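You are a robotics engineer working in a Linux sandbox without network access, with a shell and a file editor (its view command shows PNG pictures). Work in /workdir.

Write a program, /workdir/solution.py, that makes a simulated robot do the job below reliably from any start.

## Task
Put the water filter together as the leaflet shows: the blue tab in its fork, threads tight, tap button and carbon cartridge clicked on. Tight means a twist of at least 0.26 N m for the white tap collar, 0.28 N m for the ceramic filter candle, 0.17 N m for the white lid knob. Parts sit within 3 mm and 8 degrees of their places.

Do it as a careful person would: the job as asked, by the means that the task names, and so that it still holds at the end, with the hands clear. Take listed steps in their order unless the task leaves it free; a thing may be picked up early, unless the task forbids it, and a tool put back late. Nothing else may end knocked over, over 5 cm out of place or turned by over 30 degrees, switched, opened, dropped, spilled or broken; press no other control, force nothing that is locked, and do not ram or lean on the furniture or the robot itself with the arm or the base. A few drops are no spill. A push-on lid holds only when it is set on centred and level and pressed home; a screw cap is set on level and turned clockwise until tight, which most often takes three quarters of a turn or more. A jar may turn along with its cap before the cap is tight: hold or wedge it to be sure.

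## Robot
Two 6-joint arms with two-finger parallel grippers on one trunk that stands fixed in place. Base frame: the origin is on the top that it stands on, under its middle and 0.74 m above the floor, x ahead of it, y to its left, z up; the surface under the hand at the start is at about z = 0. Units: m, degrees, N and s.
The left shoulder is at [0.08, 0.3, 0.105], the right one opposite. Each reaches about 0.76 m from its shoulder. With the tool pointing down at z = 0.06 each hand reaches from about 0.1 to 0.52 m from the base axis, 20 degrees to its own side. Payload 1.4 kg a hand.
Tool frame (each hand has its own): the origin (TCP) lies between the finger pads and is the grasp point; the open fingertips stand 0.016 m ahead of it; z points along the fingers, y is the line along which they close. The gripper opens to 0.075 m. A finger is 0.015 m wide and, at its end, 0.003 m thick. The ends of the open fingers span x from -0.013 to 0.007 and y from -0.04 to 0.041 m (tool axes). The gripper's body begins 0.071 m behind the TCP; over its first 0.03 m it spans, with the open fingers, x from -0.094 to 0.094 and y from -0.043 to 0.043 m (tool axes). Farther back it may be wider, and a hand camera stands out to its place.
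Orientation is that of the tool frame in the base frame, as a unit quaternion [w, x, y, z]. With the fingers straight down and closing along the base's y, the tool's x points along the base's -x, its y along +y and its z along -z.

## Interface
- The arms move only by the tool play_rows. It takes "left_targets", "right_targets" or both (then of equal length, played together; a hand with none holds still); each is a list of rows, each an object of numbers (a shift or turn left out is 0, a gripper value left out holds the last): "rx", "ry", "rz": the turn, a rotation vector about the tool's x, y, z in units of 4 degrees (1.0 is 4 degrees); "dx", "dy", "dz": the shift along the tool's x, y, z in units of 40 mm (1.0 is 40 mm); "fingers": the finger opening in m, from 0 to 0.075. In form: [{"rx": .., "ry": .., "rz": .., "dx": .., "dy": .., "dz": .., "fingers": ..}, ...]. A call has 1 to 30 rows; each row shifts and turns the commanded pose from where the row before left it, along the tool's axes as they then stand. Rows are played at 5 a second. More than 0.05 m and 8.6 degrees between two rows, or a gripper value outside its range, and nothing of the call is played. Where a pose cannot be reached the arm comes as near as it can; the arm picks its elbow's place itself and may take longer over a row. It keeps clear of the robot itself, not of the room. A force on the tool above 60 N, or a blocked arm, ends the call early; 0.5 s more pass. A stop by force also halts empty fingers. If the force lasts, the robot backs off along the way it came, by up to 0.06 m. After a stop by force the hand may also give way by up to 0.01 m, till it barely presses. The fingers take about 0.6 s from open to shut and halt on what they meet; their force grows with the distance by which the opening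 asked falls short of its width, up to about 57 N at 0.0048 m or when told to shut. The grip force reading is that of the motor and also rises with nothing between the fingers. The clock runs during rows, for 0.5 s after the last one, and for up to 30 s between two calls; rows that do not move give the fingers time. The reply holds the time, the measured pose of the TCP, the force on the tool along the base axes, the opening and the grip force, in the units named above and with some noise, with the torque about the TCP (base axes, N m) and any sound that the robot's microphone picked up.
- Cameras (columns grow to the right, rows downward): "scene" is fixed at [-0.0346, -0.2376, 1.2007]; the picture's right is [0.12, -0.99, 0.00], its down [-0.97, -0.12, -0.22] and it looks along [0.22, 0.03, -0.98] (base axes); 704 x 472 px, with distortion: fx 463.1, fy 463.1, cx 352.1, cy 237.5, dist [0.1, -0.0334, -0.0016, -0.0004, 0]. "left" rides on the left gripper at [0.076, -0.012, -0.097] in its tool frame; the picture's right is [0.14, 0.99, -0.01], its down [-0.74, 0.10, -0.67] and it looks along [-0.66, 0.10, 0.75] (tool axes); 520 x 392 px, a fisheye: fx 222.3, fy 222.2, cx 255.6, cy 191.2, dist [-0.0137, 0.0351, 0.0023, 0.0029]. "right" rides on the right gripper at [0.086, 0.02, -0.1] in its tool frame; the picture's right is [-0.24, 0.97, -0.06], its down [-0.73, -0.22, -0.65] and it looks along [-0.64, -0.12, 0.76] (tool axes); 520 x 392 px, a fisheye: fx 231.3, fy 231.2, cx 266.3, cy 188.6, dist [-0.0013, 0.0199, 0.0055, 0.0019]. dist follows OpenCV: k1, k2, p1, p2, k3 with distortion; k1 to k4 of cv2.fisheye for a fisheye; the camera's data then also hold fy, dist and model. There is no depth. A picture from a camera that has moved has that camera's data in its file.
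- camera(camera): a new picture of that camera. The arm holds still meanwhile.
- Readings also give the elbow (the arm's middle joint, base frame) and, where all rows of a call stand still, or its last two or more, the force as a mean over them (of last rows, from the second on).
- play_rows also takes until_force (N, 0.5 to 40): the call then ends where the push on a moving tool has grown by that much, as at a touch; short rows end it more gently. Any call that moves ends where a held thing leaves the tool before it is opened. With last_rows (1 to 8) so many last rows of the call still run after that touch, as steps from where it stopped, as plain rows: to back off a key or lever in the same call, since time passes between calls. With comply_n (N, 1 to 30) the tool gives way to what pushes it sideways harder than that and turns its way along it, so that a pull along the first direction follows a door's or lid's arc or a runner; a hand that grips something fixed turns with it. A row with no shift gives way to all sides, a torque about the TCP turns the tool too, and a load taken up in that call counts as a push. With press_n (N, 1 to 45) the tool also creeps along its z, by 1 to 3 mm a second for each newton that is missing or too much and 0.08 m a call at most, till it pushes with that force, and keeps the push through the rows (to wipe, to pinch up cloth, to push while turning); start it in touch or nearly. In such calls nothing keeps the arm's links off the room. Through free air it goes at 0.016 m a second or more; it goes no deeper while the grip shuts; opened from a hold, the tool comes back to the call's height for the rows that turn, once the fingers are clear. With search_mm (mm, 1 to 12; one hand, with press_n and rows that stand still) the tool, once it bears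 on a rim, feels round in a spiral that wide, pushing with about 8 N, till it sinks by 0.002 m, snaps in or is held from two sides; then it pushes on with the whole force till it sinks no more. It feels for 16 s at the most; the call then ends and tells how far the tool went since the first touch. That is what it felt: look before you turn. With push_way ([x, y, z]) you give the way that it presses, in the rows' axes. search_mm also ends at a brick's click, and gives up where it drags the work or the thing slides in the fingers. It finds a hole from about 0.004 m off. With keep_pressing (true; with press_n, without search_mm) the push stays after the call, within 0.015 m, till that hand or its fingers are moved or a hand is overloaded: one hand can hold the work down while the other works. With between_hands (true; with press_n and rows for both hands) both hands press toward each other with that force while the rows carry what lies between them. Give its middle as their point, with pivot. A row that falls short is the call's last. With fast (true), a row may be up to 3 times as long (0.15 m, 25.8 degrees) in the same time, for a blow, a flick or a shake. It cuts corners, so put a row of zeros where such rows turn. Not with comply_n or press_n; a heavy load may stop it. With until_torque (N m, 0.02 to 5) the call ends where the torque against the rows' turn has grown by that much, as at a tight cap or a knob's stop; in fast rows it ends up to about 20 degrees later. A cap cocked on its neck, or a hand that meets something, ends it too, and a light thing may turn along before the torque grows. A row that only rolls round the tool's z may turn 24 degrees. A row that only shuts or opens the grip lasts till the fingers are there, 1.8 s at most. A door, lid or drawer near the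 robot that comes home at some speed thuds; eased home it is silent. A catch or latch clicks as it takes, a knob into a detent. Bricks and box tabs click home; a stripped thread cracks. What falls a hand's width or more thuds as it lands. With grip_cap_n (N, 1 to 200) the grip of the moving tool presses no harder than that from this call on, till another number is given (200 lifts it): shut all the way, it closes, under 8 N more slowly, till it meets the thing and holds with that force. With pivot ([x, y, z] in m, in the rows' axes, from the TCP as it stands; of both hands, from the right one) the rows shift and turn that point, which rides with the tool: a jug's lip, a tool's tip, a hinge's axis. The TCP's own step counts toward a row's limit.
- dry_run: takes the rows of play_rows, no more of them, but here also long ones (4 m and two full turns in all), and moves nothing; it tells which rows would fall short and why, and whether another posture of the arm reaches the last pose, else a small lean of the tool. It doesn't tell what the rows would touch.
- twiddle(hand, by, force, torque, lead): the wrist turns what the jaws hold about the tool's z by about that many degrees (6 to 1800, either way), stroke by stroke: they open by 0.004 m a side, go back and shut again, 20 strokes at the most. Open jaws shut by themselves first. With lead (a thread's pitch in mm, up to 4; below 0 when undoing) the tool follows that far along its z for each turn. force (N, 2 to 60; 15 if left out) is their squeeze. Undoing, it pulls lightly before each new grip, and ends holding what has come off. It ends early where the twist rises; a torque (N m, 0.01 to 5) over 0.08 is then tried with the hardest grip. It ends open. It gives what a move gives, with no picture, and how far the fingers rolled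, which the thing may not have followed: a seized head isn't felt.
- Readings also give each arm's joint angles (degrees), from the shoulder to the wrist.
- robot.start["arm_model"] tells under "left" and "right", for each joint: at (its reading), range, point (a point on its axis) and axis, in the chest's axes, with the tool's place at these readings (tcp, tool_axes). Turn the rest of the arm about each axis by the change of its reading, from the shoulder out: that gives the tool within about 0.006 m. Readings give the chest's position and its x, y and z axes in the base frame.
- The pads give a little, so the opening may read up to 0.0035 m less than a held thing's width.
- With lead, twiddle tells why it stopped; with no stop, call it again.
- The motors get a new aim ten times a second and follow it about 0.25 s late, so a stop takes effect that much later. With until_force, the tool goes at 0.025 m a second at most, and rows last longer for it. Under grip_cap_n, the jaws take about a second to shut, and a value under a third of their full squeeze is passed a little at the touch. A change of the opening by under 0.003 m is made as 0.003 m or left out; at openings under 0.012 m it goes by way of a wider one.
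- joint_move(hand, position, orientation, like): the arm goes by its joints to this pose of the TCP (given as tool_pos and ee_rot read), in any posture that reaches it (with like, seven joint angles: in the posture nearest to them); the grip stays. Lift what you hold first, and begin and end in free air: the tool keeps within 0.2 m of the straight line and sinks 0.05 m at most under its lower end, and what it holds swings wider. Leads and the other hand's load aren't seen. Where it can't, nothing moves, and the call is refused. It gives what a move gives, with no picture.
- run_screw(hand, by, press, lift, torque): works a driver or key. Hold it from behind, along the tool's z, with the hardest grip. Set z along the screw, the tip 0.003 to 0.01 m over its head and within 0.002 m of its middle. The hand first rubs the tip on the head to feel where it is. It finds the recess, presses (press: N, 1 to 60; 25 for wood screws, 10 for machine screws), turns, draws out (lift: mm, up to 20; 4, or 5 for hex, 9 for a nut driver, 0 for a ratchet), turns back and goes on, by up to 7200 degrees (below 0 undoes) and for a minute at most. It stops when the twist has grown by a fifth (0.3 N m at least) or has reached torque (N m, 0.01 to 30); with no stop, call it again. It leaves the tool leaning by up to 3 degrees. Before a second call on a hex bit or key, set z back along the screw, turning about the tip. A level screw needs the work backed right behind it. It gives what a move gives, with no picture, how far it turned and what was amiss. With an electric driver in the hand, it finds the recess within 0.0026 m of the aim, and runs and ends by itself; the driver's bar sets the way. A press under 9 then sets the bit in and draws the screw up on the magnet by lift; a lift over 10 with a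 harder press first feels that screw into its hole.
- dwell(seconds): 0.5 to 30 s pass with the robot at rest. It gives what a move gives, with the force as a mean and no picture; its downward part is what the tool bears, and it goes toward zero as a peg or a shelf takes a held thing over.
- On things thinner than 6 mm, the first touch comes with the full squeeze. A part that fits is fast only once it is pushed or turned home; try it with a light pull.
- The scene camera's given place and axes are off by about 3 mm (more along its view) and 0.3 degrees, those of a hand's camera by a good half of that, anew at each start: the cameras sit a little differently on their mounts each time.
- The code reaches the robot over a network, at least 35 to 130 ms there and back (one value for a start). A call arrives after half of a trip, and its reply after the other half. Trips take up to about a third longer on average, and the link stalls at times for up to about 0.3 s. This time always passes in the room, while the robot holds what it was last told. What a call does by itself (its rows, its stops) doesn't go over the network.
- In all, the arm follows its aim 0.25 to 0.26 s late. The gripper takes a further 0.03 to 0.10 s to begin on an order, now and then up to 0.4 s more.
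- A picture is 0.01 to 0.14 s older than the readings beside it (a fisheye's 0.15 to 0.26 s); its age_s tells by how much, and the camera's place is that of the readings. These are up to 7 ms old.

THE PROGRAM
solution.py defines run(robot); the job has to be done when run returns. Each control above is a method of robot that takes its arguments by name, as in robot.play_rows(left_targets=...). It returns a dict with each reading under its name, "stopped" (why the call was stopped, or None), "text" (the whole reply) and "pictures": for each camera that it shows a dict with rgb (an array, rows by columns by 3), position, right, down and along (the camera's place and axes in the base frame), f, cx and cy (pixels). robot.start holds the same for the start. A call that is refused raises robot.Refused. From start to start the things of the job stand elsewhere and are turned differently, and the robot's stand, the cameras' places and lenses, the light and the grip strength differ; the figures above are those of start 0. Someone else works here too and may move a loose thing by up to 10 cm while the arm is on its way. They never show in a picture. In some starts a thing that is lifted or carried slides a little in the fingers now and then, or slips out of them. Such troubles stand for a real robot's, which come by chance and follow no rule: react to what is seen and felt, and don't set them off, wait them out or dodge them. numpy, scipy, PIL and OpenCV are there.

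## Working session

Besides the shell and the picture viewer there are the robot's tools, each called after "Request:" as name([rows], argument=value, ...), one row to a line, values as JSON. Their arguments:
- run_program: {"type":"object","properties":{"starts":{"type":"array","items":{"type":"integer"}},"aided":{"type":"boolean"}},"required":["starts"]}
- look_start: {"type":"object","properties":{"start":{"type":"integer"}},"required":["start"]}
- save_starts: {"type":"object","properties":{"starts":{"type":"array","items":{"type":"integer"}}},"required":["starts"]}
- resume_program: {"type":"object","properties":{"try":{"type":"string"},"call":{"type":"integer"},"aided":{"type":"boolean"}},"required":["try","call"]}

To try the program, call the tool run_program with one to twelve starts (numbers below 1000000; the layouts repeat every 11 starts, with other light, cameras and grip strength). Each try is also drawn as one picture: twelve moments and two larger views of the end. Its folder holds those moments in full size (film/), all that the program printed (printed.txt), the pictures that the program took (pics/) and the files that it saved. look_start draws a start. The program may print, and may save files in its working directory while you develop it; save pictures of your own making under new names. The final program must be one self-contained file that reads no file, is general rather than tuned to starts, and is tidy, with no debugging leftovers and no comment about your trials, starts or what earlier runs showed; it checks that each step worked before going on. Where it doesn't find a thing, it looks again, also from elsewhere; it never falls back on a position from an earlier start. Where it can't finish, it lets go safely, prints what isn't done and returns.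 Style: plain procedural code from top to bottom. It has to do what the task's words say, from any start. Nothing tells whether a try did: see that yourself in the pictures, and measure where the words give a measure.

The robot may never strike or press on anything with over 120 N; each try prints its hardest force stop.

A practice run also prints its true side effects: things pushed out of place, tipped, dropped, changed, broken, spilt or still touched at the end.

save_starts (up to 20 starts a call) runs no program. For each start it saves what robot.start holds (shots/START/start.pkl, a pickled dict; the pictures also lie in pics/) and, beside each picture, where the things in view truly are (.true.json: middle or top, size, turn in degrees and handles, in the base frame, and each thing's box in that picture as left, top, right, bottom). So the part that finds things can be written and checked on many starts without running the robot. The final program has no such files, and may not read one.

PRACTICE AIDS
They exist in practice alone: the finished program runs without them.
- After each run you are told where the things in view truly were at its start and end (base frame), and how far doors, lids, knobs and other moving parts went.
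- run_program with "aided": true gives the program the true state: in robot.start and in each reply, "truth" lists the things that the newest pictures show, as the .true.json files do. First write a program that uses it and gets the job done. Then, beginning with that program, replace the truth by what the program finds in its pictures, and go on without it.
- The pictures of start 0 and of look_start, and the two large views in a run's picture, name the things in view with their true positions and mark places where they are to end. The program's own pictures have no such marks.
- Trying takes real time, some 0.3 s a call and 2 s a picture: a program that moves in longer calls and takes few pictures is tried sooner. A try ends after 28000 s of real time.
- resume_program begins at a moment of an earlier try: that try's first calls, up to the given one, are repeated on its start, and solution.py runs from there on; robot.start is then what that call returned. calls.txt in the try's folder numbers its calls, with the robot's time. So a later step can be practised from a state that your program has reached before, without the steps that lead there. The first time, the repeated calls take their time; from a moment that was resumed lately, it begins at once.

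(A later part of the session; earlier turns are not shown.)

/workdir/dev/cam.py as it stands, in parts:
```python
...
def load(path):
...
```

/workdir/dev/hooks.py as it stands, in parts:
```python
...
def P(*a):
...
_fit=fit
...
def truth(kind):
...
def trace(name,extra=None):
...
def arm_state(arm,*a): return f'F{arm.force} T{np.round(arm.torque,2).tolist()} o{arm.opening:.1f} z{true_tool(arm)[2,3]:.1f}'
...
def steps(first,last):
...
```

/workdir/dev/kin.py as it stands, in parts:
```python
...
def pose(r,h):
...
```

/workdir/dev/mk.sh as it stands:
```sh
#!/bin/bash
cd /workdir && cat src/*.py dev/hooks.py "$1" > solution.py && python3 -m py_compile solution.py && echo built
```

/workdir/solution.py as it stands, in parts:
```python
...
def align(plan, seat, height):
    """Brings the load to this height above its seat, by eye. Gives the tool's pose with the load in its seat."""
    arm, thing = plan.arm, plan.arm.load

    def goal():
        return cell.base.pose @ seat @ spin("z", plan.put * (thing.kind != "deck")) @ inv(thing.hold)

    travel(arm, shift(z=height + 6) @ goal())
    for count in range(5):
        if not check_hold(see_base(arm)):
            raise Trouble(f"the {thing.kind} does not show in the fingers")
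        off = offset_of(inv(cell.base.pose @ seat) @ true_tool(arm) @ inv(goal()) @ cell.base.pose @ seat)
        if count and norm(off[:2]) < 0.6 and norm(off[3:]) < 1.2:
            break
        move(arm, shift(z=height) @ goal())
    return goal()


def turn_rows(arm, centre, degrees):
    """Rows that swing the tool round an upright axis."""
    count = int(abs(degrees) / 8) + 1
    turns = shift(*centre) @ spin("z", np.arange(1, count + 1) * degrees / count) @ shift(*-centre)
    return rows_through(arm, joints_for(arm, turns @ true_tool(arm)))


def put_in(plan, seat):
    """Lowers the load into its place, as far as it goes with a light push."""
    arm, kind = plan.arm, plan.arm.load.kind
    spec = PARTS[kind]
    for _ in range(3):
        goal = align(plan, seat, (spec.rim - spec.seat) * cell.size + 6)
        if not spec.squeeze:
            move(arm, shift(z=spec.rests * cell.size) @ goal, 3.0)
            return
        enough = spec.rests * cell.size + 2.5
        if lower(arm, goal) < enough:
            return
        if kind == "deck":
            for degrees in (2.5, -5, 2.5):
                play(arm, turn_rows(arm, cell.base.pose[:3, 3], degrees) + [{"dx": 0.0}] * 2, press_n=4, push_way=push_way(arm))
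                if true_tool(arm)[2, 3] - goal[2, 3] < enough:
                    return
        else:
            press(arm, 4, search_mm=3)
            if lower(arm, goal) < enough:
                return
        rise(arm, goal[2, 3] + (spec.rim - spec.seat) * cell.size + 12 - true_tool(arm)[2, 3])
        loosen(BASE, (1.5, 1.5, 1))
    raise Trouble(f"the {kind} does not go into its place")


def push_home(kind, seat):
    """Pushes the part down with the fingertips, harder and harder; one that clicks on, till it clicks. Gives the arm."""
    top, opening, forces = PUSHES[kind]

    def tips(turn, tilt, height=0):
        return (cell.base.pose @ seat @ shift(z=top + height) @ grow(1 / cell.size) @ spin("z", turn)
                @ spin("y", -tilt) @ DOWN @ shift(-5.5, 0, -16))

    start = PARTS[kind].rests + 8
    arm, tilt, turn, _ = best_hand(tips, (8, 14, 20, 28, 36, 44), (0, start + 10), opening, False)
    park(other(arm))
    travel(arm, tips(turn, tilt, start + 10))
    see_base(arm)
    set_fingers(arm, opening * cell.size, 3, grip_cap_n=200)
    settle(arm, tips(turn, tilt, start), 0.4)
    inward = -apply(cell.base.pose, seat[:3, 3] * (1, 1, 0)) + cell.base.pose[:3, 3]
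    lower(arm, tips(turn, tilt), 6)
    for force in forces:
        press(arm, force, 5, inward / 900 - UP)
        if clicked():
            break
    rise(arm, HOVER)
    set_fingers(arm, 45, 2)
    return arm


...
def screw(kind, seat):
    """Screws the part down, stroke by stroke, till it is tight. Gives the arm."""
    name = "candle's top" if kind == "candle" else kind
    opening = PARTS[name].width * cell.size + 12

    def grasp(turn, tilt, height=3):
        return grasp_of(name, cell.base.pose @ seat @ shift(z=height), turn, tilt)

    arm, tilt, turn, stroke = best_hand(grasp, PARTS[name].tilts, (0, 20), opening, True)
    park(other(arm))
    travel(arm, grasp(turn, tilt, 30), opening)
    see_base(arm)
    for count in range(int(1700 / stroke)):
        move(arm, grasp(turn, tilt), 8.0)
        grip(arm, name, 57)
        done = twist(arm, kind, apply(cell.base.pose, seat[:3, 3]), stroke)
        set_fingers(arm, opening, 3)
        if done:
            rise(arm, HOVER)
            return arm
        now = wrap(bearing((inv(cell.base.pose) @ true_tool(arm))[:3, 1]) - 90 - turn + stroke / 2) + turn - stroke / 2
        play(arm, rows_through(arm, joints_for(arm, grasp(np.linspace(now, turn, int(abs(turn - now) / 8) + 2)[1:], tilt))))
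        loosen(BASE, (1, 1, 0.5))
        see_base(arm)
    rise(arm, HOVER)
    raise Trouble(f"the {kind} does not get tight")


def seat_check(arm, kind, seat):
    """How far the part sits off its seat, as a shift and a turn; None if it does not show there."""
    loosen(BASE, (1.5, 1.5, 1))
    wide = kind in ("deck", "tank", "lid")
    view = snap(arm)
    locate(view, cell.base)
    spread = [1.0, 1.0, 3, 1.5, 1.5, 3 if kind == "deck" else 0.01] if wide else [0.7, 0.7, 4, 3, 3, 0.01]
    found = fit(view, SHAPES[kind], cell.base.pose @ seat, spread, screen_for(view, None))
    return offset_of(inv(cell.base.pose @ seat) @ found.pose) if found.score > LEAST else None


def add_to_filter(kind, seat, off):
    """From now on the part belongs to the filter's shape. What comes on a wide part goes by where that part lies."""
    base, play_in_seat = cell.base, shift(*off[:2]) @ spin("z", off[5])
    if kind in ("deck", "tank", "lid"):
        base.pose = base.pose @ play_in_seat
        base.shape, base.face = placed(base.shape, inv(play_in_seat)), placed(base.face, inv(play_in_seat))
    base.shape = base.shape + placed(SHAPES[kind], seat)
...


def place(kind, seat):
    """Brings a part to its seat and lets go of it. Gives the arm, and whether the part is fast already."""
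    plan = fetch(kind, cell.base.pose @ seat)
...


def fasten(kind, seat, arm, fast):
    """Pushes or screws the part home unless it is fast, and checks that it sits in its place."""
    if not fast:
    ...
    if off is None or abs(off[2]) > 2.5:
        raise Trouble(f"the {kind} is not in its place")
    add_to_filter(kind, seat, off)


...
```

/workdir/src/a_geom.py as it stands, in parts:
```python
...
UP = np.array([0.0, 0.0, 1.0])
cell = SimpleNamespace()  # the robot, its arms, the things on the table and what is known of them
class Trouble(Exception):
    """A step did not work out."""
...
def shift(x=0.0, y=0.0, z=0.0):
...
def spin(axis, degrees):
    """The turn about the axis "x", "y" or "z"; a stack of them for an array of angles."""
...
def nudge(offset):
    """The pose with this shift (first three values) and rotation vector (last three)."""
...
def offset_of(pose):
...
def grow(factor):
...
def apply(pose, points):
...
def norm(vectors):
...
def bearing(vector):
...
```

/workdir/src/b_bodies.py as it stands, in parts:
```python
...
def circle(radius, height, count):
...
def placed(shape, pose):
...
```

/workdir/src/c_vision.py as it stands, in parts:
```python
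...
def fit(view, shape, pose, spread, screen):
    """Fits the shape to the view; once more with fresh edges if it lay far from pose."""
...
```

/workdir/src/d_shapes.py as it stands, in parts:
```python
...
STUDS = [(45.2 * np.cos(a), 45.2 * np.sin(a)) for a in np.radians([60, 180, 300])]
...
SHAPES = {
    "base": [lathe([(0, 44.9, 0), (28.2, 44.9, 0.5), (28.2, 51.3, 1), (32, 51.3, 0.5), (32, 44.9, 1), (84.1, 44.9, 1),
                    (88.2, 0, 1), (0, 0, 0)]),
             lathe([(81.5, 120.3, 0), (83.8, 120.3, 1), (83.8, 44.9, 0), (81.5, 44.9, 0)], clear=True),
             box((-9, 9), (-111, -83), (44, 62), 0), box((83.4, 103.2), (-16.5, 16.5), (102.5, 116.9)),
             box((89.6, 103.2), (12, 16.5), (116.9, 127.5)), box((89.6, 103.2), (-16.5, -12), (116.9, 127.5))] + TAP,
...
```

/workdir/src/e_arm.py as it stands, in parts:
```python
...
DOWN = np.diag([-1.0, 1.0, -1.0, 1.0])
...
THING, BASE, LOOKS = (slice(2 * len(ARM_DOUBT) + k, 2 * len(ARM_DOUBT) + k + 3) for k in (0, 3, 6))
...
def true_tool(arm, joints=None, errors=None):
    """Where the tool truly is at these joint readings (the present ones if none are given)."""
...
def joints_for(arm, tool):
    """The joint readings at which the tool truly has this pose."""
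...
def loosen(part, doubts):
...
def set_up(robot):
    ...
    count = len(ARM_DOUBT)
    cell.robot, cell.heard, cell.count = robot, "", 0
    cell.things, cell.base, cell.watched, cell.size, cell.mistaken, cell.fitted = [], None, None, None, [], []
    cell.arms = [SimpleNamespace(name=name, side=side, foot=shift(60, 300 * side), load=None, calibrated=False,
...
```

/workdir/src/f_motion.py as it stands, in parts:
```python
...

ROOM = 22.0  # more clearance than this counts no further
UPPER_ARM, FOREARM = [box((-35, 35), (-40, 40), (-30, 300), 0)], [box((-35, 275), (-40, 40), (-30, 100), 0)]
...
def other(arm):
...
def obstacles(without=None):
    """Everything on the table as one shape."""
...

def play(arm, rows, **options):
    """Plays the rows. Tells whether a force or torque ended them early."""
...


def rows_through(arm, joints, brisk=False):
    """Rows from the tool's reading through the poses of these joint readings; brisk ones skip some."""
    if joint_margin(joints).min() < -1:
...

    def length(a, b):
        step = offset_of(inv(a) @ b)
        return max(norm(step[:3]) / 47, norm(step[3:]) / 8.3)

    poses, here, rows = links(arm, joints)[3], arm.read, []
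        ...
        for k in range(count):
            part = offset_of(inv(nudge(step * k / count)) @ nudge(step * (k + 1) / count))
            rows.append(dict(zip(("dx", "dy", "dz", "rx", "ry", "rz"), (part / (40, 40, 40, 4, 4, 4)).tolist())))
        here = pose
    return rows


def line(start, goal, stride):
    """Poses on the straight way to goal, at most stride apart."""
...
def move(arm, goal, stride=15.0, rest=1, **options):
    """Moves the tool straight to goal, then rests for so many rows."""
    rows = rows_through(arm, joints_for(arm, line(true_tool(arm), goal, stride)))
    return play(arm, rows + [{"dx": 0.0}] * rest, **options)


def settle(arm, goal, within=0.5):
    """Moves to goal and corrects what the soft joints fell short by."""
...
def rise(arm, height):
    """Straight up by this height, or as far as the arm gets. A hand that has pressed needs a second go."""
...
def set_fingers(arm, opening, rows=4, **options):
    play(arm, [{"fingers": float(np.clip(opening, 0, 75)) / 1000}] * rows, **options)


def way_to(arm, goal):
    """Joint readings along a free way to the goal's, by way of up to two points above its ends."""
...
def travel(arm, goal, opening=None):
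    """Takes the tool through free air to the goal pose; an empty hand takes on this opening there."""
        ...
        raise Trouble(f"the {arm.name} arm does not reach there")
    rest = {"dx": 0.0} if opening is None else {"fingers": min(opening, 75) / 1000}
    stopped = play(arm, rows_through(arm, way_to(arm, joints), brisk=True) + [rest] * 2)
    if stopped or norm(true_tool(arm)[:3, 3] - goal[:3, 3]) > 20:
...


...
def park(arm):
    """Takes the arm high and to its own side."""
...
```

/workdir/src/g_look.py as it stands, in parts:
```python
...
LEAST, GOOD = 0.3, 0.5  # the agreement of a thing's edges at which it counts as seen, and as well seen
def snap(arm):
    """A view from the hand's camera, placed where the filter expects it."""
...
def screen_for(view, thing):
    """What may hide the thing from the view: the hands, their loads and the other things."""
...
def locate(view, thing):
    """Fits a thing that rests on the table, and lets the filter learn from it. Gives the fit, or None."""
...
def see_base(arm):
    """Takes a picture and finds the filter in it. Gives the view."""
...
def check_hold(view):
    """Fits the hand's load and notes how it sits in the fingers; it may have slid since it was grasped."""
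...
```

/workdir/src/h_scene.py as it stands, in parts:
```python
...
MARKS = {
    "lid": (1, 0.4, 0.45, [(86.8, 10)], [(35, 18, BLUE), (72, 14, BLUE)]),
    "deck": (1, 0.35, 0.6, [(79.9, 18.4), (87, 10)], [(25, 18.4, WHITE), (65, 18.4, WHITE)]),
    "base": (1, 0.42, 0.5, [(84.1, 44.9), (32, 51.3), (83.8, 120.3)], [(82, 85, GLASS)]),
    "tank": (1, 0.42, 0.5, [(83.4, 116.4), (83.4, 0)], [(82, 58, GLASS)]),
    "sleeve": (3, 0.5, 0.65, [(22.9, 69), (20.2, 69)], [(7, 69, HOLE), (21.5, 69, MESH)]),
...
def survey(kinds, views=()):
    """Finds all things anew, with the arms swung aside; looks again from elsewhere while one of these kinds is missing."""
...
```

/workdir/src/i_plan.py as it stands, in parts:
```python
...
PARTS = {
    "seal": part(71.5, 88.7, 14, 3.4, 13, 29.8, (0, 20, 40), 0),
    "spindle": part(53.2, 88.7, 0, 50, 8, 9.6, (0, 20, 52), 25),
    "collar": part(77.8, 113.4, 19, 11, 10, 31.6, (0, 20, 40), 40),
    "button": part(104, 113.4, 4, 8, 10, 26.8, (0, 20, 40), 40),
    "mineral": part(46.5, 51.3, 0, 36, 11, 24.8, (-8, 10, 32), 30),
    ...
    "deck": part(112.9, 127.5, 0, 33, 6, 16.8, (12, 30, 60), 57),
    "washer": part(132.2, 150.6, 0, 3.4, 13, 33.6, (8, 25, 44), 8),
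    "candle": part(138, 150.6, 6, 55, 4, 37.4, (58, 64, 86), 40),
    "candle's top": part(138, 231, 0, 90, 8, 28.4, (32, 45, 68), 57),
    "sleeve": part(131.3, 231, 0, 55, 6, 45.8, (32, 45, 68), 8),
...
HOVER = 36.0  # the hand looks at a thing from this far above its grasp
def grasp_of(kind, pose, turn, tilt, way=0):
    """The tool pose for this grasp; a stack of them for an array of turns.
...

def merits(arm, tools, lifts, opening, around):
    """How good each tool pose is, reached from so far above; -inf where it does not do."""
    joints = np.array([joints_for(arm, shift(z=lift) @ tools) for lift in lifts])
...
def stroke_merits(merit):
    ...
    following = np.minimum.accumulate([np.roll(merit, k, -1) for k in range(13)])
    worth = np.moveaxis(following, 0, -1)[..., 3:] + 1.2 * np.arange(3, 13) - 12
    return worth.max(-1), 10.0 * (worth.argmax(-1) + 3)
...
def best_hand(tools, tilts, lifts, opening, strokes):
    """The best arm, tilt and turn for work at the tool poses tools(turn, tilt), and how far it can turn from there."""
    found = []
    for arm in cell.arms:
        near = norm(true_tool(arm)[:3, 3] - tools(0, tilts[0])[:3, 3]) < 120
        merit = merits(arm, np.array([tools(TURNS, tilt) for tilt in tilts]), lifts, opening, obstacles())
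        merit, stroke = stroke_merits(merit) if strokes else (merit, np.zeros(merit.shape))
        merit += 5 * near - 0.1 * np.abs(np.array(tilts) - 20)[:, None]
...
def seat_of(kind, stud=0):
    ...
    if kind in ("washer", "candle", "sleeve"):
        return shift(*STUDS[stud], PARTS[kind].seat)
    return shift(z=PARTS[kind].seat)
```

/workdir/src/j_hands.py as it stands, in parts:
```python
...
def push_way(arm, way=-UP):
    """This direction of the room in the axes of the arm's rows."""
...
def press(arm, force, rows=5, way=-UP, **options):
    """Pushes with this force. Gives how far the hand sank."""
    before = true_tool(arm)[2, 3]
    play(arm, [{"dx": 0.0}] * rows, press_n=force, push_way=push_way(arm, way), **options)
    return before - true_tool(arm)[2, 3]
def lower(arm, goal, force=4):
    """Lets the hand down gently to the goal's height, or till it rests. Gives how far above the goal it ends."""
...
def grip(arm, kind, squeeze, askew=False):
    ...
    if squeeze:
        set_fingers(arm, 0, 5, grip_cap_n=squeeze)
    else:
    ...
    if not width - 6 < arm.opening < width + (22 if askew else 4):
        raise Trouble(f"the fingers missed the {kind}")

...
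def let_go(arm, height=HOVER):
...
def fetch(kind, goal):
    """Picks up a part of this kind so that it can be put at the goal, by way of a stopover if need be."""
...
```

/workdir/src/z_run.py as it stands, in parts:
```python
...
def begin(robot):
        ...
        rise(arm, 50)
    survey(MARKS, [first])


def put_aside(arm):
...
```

View /workdir/runs/027_start7/fits06.jpg

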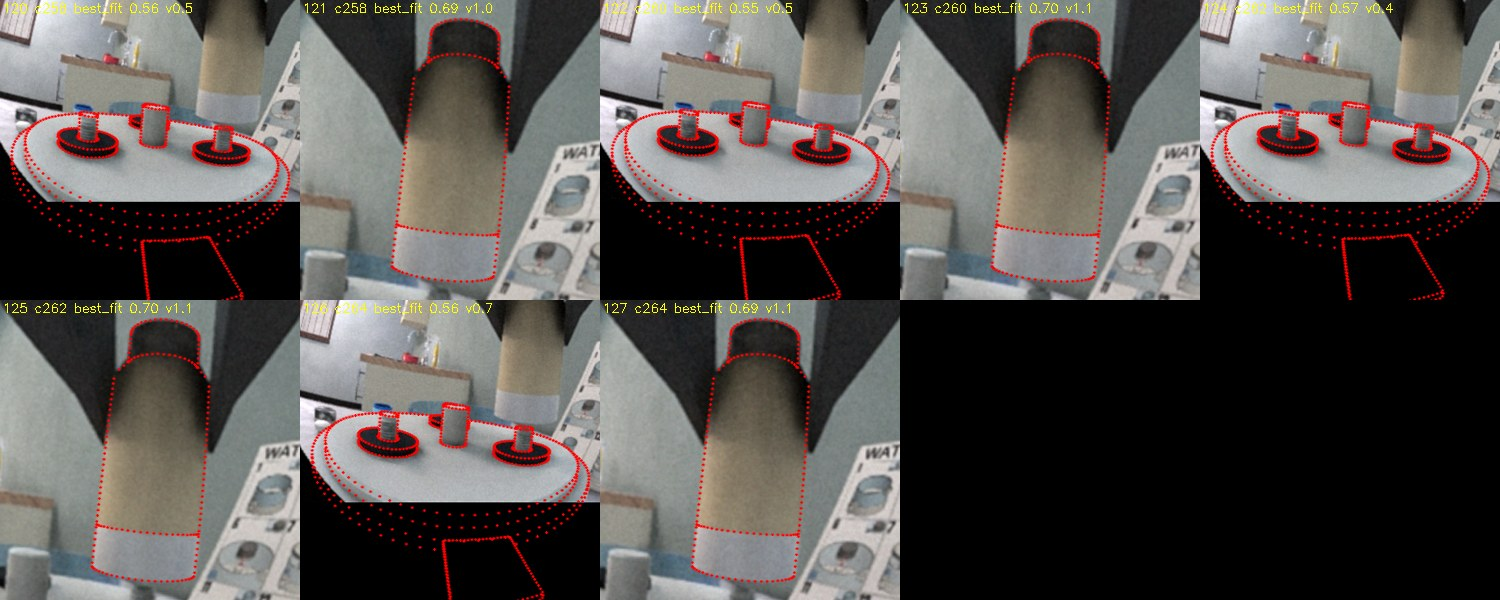

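```bash
cd /workdir && cp -r src old/src_$(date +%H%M) && python3 - <<'E'
import re
def sub(path,old,new,cnt=1):
    s=open(path).read(); assert old in s,(path,old); open(path,'w').write(s.replace(old,new,cnt))
sub('src/f_motion.py','''def rows_through(arm, joints, brisk=False):
    """Rows from the tool's reading through the poses of these joint readings; brisk ones skip some."""''','''def rows_through(arm, joints, brisk=False, pace=1.0):
    """Rows from the tool's reading through the poses of these joint readings; brisk ones skip some."""''')
sub('src/f_motion.py','''        return max(norm(step[:3]) / 47, norm(step[3:]) / 8.3)
''','''        return max(norm(step[:3]) / 47, norm(step[3:]) / 8.3) / pace
''')
sub('src/f_motion.py','''            part = offset_of(inv(nudge(step * k / count)) @ nudge(step * (k + 1) / count))
            rows.append(dict(zip(("dx", "dy", "dz", "rx", "ry", "rz"), (part / (40, 40, 40, 4, 4, 4)).tolist())))
''','''            rows.append(row(offset_of(inv(nudge(step * k / count)) @ nudge(step * (k + 1) / count))))
''')
sub('src/f_motion.py','''def play(arm, rows, **options):''','''def row(offset=(0.0,), fingers=None):
    """The row for this shift and turn; with fingers, also for that opening."""
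    values = {key: float(value / unit) for key, unit, value in zip(ROW_UNITS, ROW_UNITS.values(), offset)}
    return values if fingers is None else dict(values, fingers=float(np.clip(fingers, 0, 75)) / 1000)


def play(arm, rows, **options):''')
sub('src/f_motion.py','''ROOM = 22.0''','''ROW_UNITS = {"dx": 40, "dy": 40, "dz": 40, "rx": 4, "ry": 4, "rz": 4}
ROOM = 22.0''')
sub('src/f_motion.py','''rows + [{"dx": 0.0}] * rest''','''rows + [row()] * rest''')
sub('src/f_motion.py','''[{"fingers": float(np.clip(opening, 0, 75)) / 1000}] * rows''','''[row(fingers=opening)] * rows''')
sub('src/f_motion.py','''    rest = {"dx": 0.0} if opening is None else {"fingers": min(opening, 75) / 1000}
    stopped = play(arm, rows_through(arm, way_to(arm, joints), brisk=True) + [rest] * 2)''','''    stopped = play(arm, rows_through(arm, way_to(arm, joints), brisk=True) + [row(fingers=opening)] * 2)''')
sub('src/j_hands.py','''[{"dx": 0.0}] * rows''','''[row()] * rows''')
sub('src/j_hands.py','''set_fingers(arm, 0, 5, grip_cap_n=squeeze)''','''set_fingers(arm, 0, 3, grip_cap_n=squeeze)''')
sub('src/i_plan.py','''    worth = np.moveaxis(following, 0, -1)[..., 3:] + 1.2 * np.arange(3, 13) - 12''','''    worth = np.moveaxis(np.minimum(following, 3 * following - 26), 0, -1)[..., 3:] + 1.2 * np.arange(3, 13) - 12''')
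sub('src/i_plan.py','''33.6, (8, 25, 44), 8)''','''33.6, (8, 25, 44), 14)''')
sub('src/i_plan.py','''28.4, (32, 45, 68), 57)''','''28.4, (20, 45, 68), 57)''')
E
cat > src/k_build.py <<'E'


# ---------------------------------------------------------------- building the filter

TWISTS = {"collar": (0.26, 5, 8), "candle": (0.28, 5, 20), "knob": (0.17, 8, 20)}  # tight twist; pushes: running, tightening
PUSHES = {"seal": (4.6, 23.2, (12, 20)), "button": (18, 6, (20, 28, 34, 40, 45)), "carbon": (29.6, 6, (20, 28, 34, 40, 45))}


def align(plan, seat, height):
    """Brings the load to this height above its seat, by eye. Gives the tool's pose with the load in its seat."""
    arm, thing = plan.arm, plan.arm.load

    def goal():
        return cell.base.pose @ seat @ spin("z", plan.put * (thing.kind != "deck")) @ inv(thing.hold)

    travel(arm, shift(z=height + 6) @ goal())
    for count in range(4):
        if not check_hold(see_base(arm)):
            raise Trouble(f"the {thing.kind} does not show in the fingers")
        off = offset_of(inv(cell.base.pose @ seat) @ true_tool(arm) @ inv(goal()) @ cell.base.pose @ seat)
        if count and norm(off[:2]) < 0.6 and norm(off[3:]) < 1.2:
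            break
        move(arm, shift(z=height) @ goal())
    return goal()


def turn_rows(arm, centre, degrees):
    """Rows that swing the tool round an upright axis."""
    count = int(abs(degrees) / 8) + 1
    turns = shift(*centre) @ spin("z", np.arange(1, count + 1) * degrees / count) @ shift(*-centre)
    return rows_through(arm, joints_for(arm, turns @ true_tool(arm)))


def feel_round(arm):
    """Rubs the load round in wider and wider circles, till it sinks. Tells whether it did."""
    start, led = true_tool(arm)[:3, 3], np.zeros(3)
    axes = np.array([push_way(arm, way) for way in np.eye(3)])
    for radius in (2.5, 3.5, 4.5, 5.5, 7.0):
        points = circle(radius, 0, 10)
        play(arm, [row(step @ axes) for step in np.diff([led, *points, points[0]], axis=0)], press_n=4, push_way=push_way(arm))
        led, gone = points[0], true_tool(arm)[:3, 3] - start
        if gone[2] < -1.7:
            break
    play(arm, [row((gone * (1, 1, 0) - led) @ axes)], press_n=4, push_way=push_way(arm))
    return gone[2] < -1.7


def put_in(plan, seat):
    """Lowers the load into its place, as far as it goes with a light push."""
    arm, kind = plan.arm, plan.arm.load.kind
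    spec = PARTS[kind]
    enough = spec.rests * cell.size + 2.5
    for _ in range(3):
        goal = align(plan, seat, (spec.rim - spec.seat) * cell.size + 6)
        if not spec.squeeze:
            move(arm, shift(z=spec.rests * cell.size) @ goal, 3.0)
            return
        left = lower(arm, goal)
        if left > (4.8 if kind == "deck" else enough) and feel_round(arm):
            left = lower(arm, goal)
        for degrees in (2.5, -5, 7.5, -10) if kind == "deck" else ():
            if left > enough:
                play(arm, turn_rows(arm, cell.base.pose[:3, 3], degrees) + [row()] * 2, press_n=4, push_way=push_way(arm))
                left = true_tool(arm)[2, 3] - goal[2, 3]
        if left < enough:
            return
        rise(arm, (spec.rim - spec.seat) * cell.size + 12 - left)
        loosen(BASE, (1.5, 1.5, 1))
    raise Trouble(f"the {kind} does not go into its place")


def push_home(kind, seat):
    """Pushes the part down with the fingertips, harder and harder; one that clicks on, till it clicks. Gives the arm."""
    top, opening, forces = PUSHES[kind]

    def tips(turn, tilt, height=0):
        return (cell.base.pose @ seat @ shift(z=top + height) @ grow(1 / cell.size) @ spin("z", turn)
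                @ spin("y", -tilt) @ DOWN @ shift(-5.5, 0, -16))

    start = PARTS[kind].rests + 8
    arm, tilt, turn, _ = best_hand(tips, (8, 14, 20, 28, 36, 44), (0, start + 10), opening, False)
    park(other(arm))
    travel(arm, tips(turn, tilt, start + 10))
    see_base(arm)
    set_fingers(arm, opening * cell.size, 3, grip_cap_n=200)
    settle(arm, tips(turn, tilt, start), 0.4)
    inward = -apply(cell.base.pose, seat[:3, 3] * (1, 1, 0)) + cell.base.pose[:3, 3]
    lower(arm, tips(turn, tilt), 6)
    for force in forces:
        press(arm, force, 5, inward / 900 - UP)
        if clicked():
            break
    rise(arm, HOVER)
    set_fingers(arm, 45, 2)
    return arm


def clicked():
    return "snap" in cell.heard or "click" in cell.heard


def twist(arm, kind, centre, degrees):
    """Turns the part in the fingers clockwise, by this much at most. Tells whether it is tight now."""
    tight, push, hard_push = TWISTS[kind]
    start = true_tool(arm)
    if not play(arm, turn_rows(arm, centre, -degrees), press_n=push, push_way=push_way(arm), until_torque=0.55 * tight):
        return False
    for count in range(15):
        if -offset_of(true_tool(arm) @ inv(start))[5] > degrees - 4 or count > 2 and arm.torque[2] < 0.6 * tight:
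            break
        play(arm, turn_rows(arm, centre, -3.5) + [row()], press_n=hard_push, push_way=push_way(arm))
        if arm.torque[2] > 1.45 * tight + 0.05:
            return True
    return False


def screw(kind, seat):
    """Screws the part down, stroke by stroke, till it is tight. Gives the arm."""
    name = "candle's top" if kind == "candle" else kind
    width = PARTS[name].width * cell.size

    def grasp(turn, tilt, height=3):
        return grasp_of(name, cell.base.pose @ seat @ shift(z=height), turn, tilt)

    arm, tilt, turn, stroke = best_hand(grasp, PARTS[name].tilts, (0, 20), width + 14, True)
    park(other(arm))
    travel(arm, grasp(turn, tilt, 30), width + 14)
    for _ in range(int(1700 / stroke)):
        loosen(BASE, (1, 1, 0.3))
        see_base(arm)
        rows = rows_through(arm, joints_for(arm, line(true_tool(arm), grasp(turn, tilt), 8.0)))
        play(arm, rows + [row(), row(fingers=width - 8)], grip_cap_n=200)
        if not width - 5 < arm.opening < width + 4:
            raise Trouble(f"the fingers missed the {kind}")
        done = twist(arm, kind, apply(cell.base.pose, seat[:3, 3]), stroke)
        if arm.force[2] > 12:
            press(arm, 3, 3)
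        if done:
            let_go(arm)
            return arm
        back = offset_of(grasp(turn, tilt) @ inv(true_tool(arm)))[5]
        turns = np.linspace(turn - back, turn, int(abs(back) / 14) + 2)[1:]
        play(arm, [row(fingers=width + 14)] + rows_through(arm, joints_for(arm, grasp(turns, tilt, 4)), pace=1.8), fast=True)
    rise(arm, HOVER)
    raise Trouble(f"the {kind} does not get tight")


def seat_check(arm, kind, seat):
    """How far the part sits off its seat, as a shift and a turn; None if it does not show there."""
    loosen(BASE, (1.5, 1.5, 1))
    wide = kind in ("deck", "tank", "lid")
    view = snap(arm)
    locate(view, cell.base)
    spread = [1.0, 1.0, 3, 1.5, 1.5, 3 if kind == "deck" else 0.01] if wide else [0.7, 0.7, 4, 3, 3, 0.01]
    screen = screen_for(view, cell.base) + placed(cell.built, cell.base.pose)
    found = fit(view, SHAPES[kind], cell.base.pose @ seat, spread, screen)
    return offset_of(inv(cell.base.pose @ seat) @ found.pose) if found.score > LEAST else None


def show_on_filter(loose=()):
    """Gives the filter the shape of what is built, and of a part that rests on it still loose."""
    cell.base.shape, cell.base.face = cell.built + list(loose), cell.built[cell.covered:] + list(loose)


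def add_to_filter(kind, seat, off):
    """From now on the part belongs to the filter's shape. What comes on a wide part goes by where that part lies."""
    if kind in ("deck", "tank", "lid"):
        play_in_seat = shift(*off[:2]) @ spin("z", off[5])
        cell.base.pose, cell.built = cell.base.pose @ play_in_seat, placed(cell.built, inv(play_in_seat))
    cell.covered = len(cell.built) if kind in ("deck", "lid") else cell.covered
    cell.built = cell.built + placed(SHAPES[kind], seat)
    cell.fitted.append(kind)
    show_on_filter()


def place(kind, seat):
    """Brings a part to its seat and lets go of it. Gives the arm, and whether the part is fast already."""
    plan = fetch(kind, cell.base.pose @ seat)
    arm, thing, cell.heard = plan.arm, plan.arm.load, ""
    loosen(BASE, (0.4, 0.4, 0.15))
    put_in(plan, seat)
    fast = twist(arm, kind, apply(cell.base.pose, seat[:3, 3]), plan.stroke) if kind in TWISTS else kind not in PUSHES or clicked()
    cell.things.remove(thing)
    show_on_filter(placed(SHAPES[kind], seat @ shift(z=0 if fast else PARTS[kind].rests / 2)))
    let_go(arm)
    return arm, fast


def fasten(kind, seat, arm, fast):
    """Pushes or screws the part home unless it is fast, and checks that it sits in its place."""
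    if not fast:
        arm = screw(kind, seat) if kind in TWISTS else push_home(kind, seat)
    show_on_filter(placed(SHAPES[kind], seat) * (kind in TWISTS))
    off = seat_check(arm, kind, seat)
    if off is None or abs(off[2]) > 2.5:
        raise Trouble(f"the {kind} is not in its place")
    add_to_filter(kind, seat, off)
E
python3 - <<'E'
def sub(path,old,new,cnt=1):
    s=open(path).read(); assert old in s,(path,old); open(path,'w').write(s.replace(old,new,cnt))
import os; os.chdir('/workdir')
sub('src/e_arm.py','''    cell.robot, cell.heard, cell.count = robot, "", 0
''','''    cell.robot, cell.heard, cell.count, cell.built, cell.covered = robot, "", 0, SHAPES["base"], 0
''')
sub('src/i_plan.py','''    found = []
    for arm in cell.arms:
        near =''','''    found, around = [], obstacles(cell.base) + placed(cell.built, cell.base.pose)
    for arm in cell.arms:
        near =''')
sub('src/i_plan.py','''lifts, opening, obstacles())
        merit, stroke''','''lifts, opening, around)
        merit, stroke''')
sub('src/i_plan.py','''        return shift(*STUDS[stud], PARTS[kind].seat)''','''        return shift(*cell.studs[stud], PARTS[kind].seat)''')
sub('src/z_run.py','''    survey(MARKS, [first])
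''','''    survey(MARKS, [first])
    cell.studs = sorted(STUDS, key=lambda stud: -sum(norm(apply(cell.base.pose, (*stud, 0)) - arm.foot[:3, 3]) for arm in cell.arms))
''')
E
grep -n "rests\b" src/i_plan.py | head; grep -a "collar" runs/023_start6/printed.txt | cut -c1-170 | head -20; sed -n '/STEP 2/,/STEP 3/p' runs/023_start6/printed.txt | grep -a "lower\|press" | cut -c1-170
```

```text
5:def part(seat, rim, rests, height, depth, width, tilts, squeeze, aside=0.0):
6:    """seat: its height in the filter; rim: the height that it has to clear on its way down; rests: how far above
9:    return SimpleNamespace(seat=seat, rim=rim, rests=rests, height=height, depth=depth, width=width, squeeze=squeeze,
[90|146] === STEP 2 collar
[90|146] next_carry collar [246.7 -26.   76.5] -> (collar[356. 293.   1.] plan(left w0 t40 70>90 s80.0 m22) None)
[94|153] go_above collar[355. 288.   0.] plan(left w0 t40 70>90 s80.0 m22) -> True
[97|158] grip left collar 40 0 -> None F[-0.4  0.2  0.9] T[-0.01, 0.04, -0.01] o29.5 z20.0
[108|178] twist left collar [246.6 -25.2  75.7] 80.0 -> False F[-2.   4.8  4.8] T[0.0, 0.0, 0.06] o29.1 z99.2
[114|188] grip left collar 57 -> None F[ 0.3 -0.8  0.3] T[0.12, -0.04, -0.03] o29.1 z100.5
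[115|191] twist left collar [246.3 -25.4  75.7] 120.0 -> False F[-1.2  2.8  5.9] T[0.11, 0.03, 0.03] o29.1 z98.6
[120|200] grip left collar 57 -> None F[0.1 1.7 0.2] T[-0.33, 0.14, -0.05] o29.1 z99.9
[121|204] twist left collar [245.3 -25.7  75.7] 120.0 -> False F[-0.5  0.5  4.8] T[0.33, 0.36, 0.05] o28.8 z98.2
[126|213] grip left collar 57 -> None F[ 0.6 -1.3  0.9] T[0.12, 0.01, -0.03] o28.8 z100.3
[127|217] twist left collar [244.9 -25.7  75.7] 120.0 -> False F[ 0.7 -0.4  4.1] T[0.34, 0.41, 0.04] o28.8 z98.6
[132|226] grip left collar 57 -> None F[0.1 0.8 0.1] T[-0.12, 0.07, -0.01] o28.8 z98.9
[133|229] twist left collar [244.8 -25.7  75.7] 120.0 -> False F[-2.5  4.   4.8] T[-0.39, -0.21, 0.03] o28.8 z97.2
[138|238] grip left collar 57 -> None F[0.4 0.9 0. ] T[-0.16, 0.04, -0.01] o28.8 z99.3
[139|242] twist left collar [244.6 -25.9  75.7] 120.0 -> False F[-0.3  0.2  5.7] T[0.45, 0.43, 0.03] o28.8 z97.8
[144|251] grip left collar 57 -> None F[-0.1 -0.   0.1] T[0.26, -0.09, 0.03] o28.8 z99.3
[145|255] twist left collar [244.7 -25.8  75.7] 120.0 -> False F[-2.1  4.   6.4] T[-0.09, -0.3, 0.05] o28.8 z97.5
[150|264] grip left collar 57 -> None F[0.  0.3 0.7] T[0.1, 0.07, 0.05] o28.5 z99.1
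[151|268] twist left collar [244.6 -25.9  75.7] 120.0 -> False F[-1.4  2.8  6.3] T[-0.33, -0.14, 0.03] o28.5 z97.3
[156|277] grip left collar 57 -> None F[-0.5 -0.3 -0. ] T[0.31, -0.16, -0.01] o28.8 z98.9
[105|172] press left 4 23 -> 34.2 F[-0.2 -1.8  2.2] T[-0.01, -0.03, -0.01] o29.1 z101.7
[106|174] press left 4 5 -> 1.9 F[-0.9 -0.4  3.8] T[-0.08, 0.0, 0.02] o29.1 z99.8
[107|175] press left 4 4 -> 0.2 F[-1.3  0.4  5.6] T[-0.06, 0.03, -0.02] o29.1 z99.6
[107|175] lower left [243.  -26.3  95.9] -> 3.7 F[-1.3  0.4  5.6] T[-0.06, 0.03, -0.02] o29.1 z99.6
```

```bash
cd /workdir && sed -i 's/"collar": part(77.8, 113.4, 19,/"collar": part(77.8, 113.4, 4.5,/' src/i_plan.py && cat >> dev/hooks.py <<'E'
trace('feel_round',arm_state)
_see_base=see_base
def see_base(arm):
    v=_see_base(arm);fr=sys._getframe(1)
    if fr.f_code.co_name=='screw':
        kind,seat=fr.f_locals['kind'],fr.f_locals['seat']
        f=_fit(v,SHAPES[kind],cell.base.pose@seat,[0.7,0.7,4,3,3,0.01],screen_for(v,cell.base)+placed(cell.built,cell.base.pose))
        P('  part',round(f.score,2),offset_of(inv(cell.base.pose@seat)@f.pose)[:5],'base',cell.base.pose[:3,3],round(bearing(cell.base.pose[:3,0]),1),[(t[0].tolist(),t[2]) for t in truth('deck')+[x for x in truth(kind) if x[0][2]>70]])
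    return v
_play=play
def play(arm,rows,**k):
    out=_play(arm,rows,**k);fr=sys._getframe(1)
    if fr.f_code.co_name=='feel_round': P('  rub',true_tool(arm)[:3,3]-fr.f_locals['start'],arm_state(arm))
    if fr.f_code.co_name=='twist' and 'until_torque' not in k: P('  tw',round(offset_of(true_tool(arm)@inv(fr.f_locals['start']))[5],1),arm_state(arm))
    return out
import os
START=int(os.getcwd().split('start')[-1]) if 'start' in os.getcwd() else -1
E
cat > exp/e23.py <<'E'
def experiment(robot):
    begin(robot)
    steps(6,7)
    if START!=7: steps(7,16)
    steps(16,19)
ATTEMPTS=2
E
dev/mk.sh exp/e23.py
```

```text
built
```

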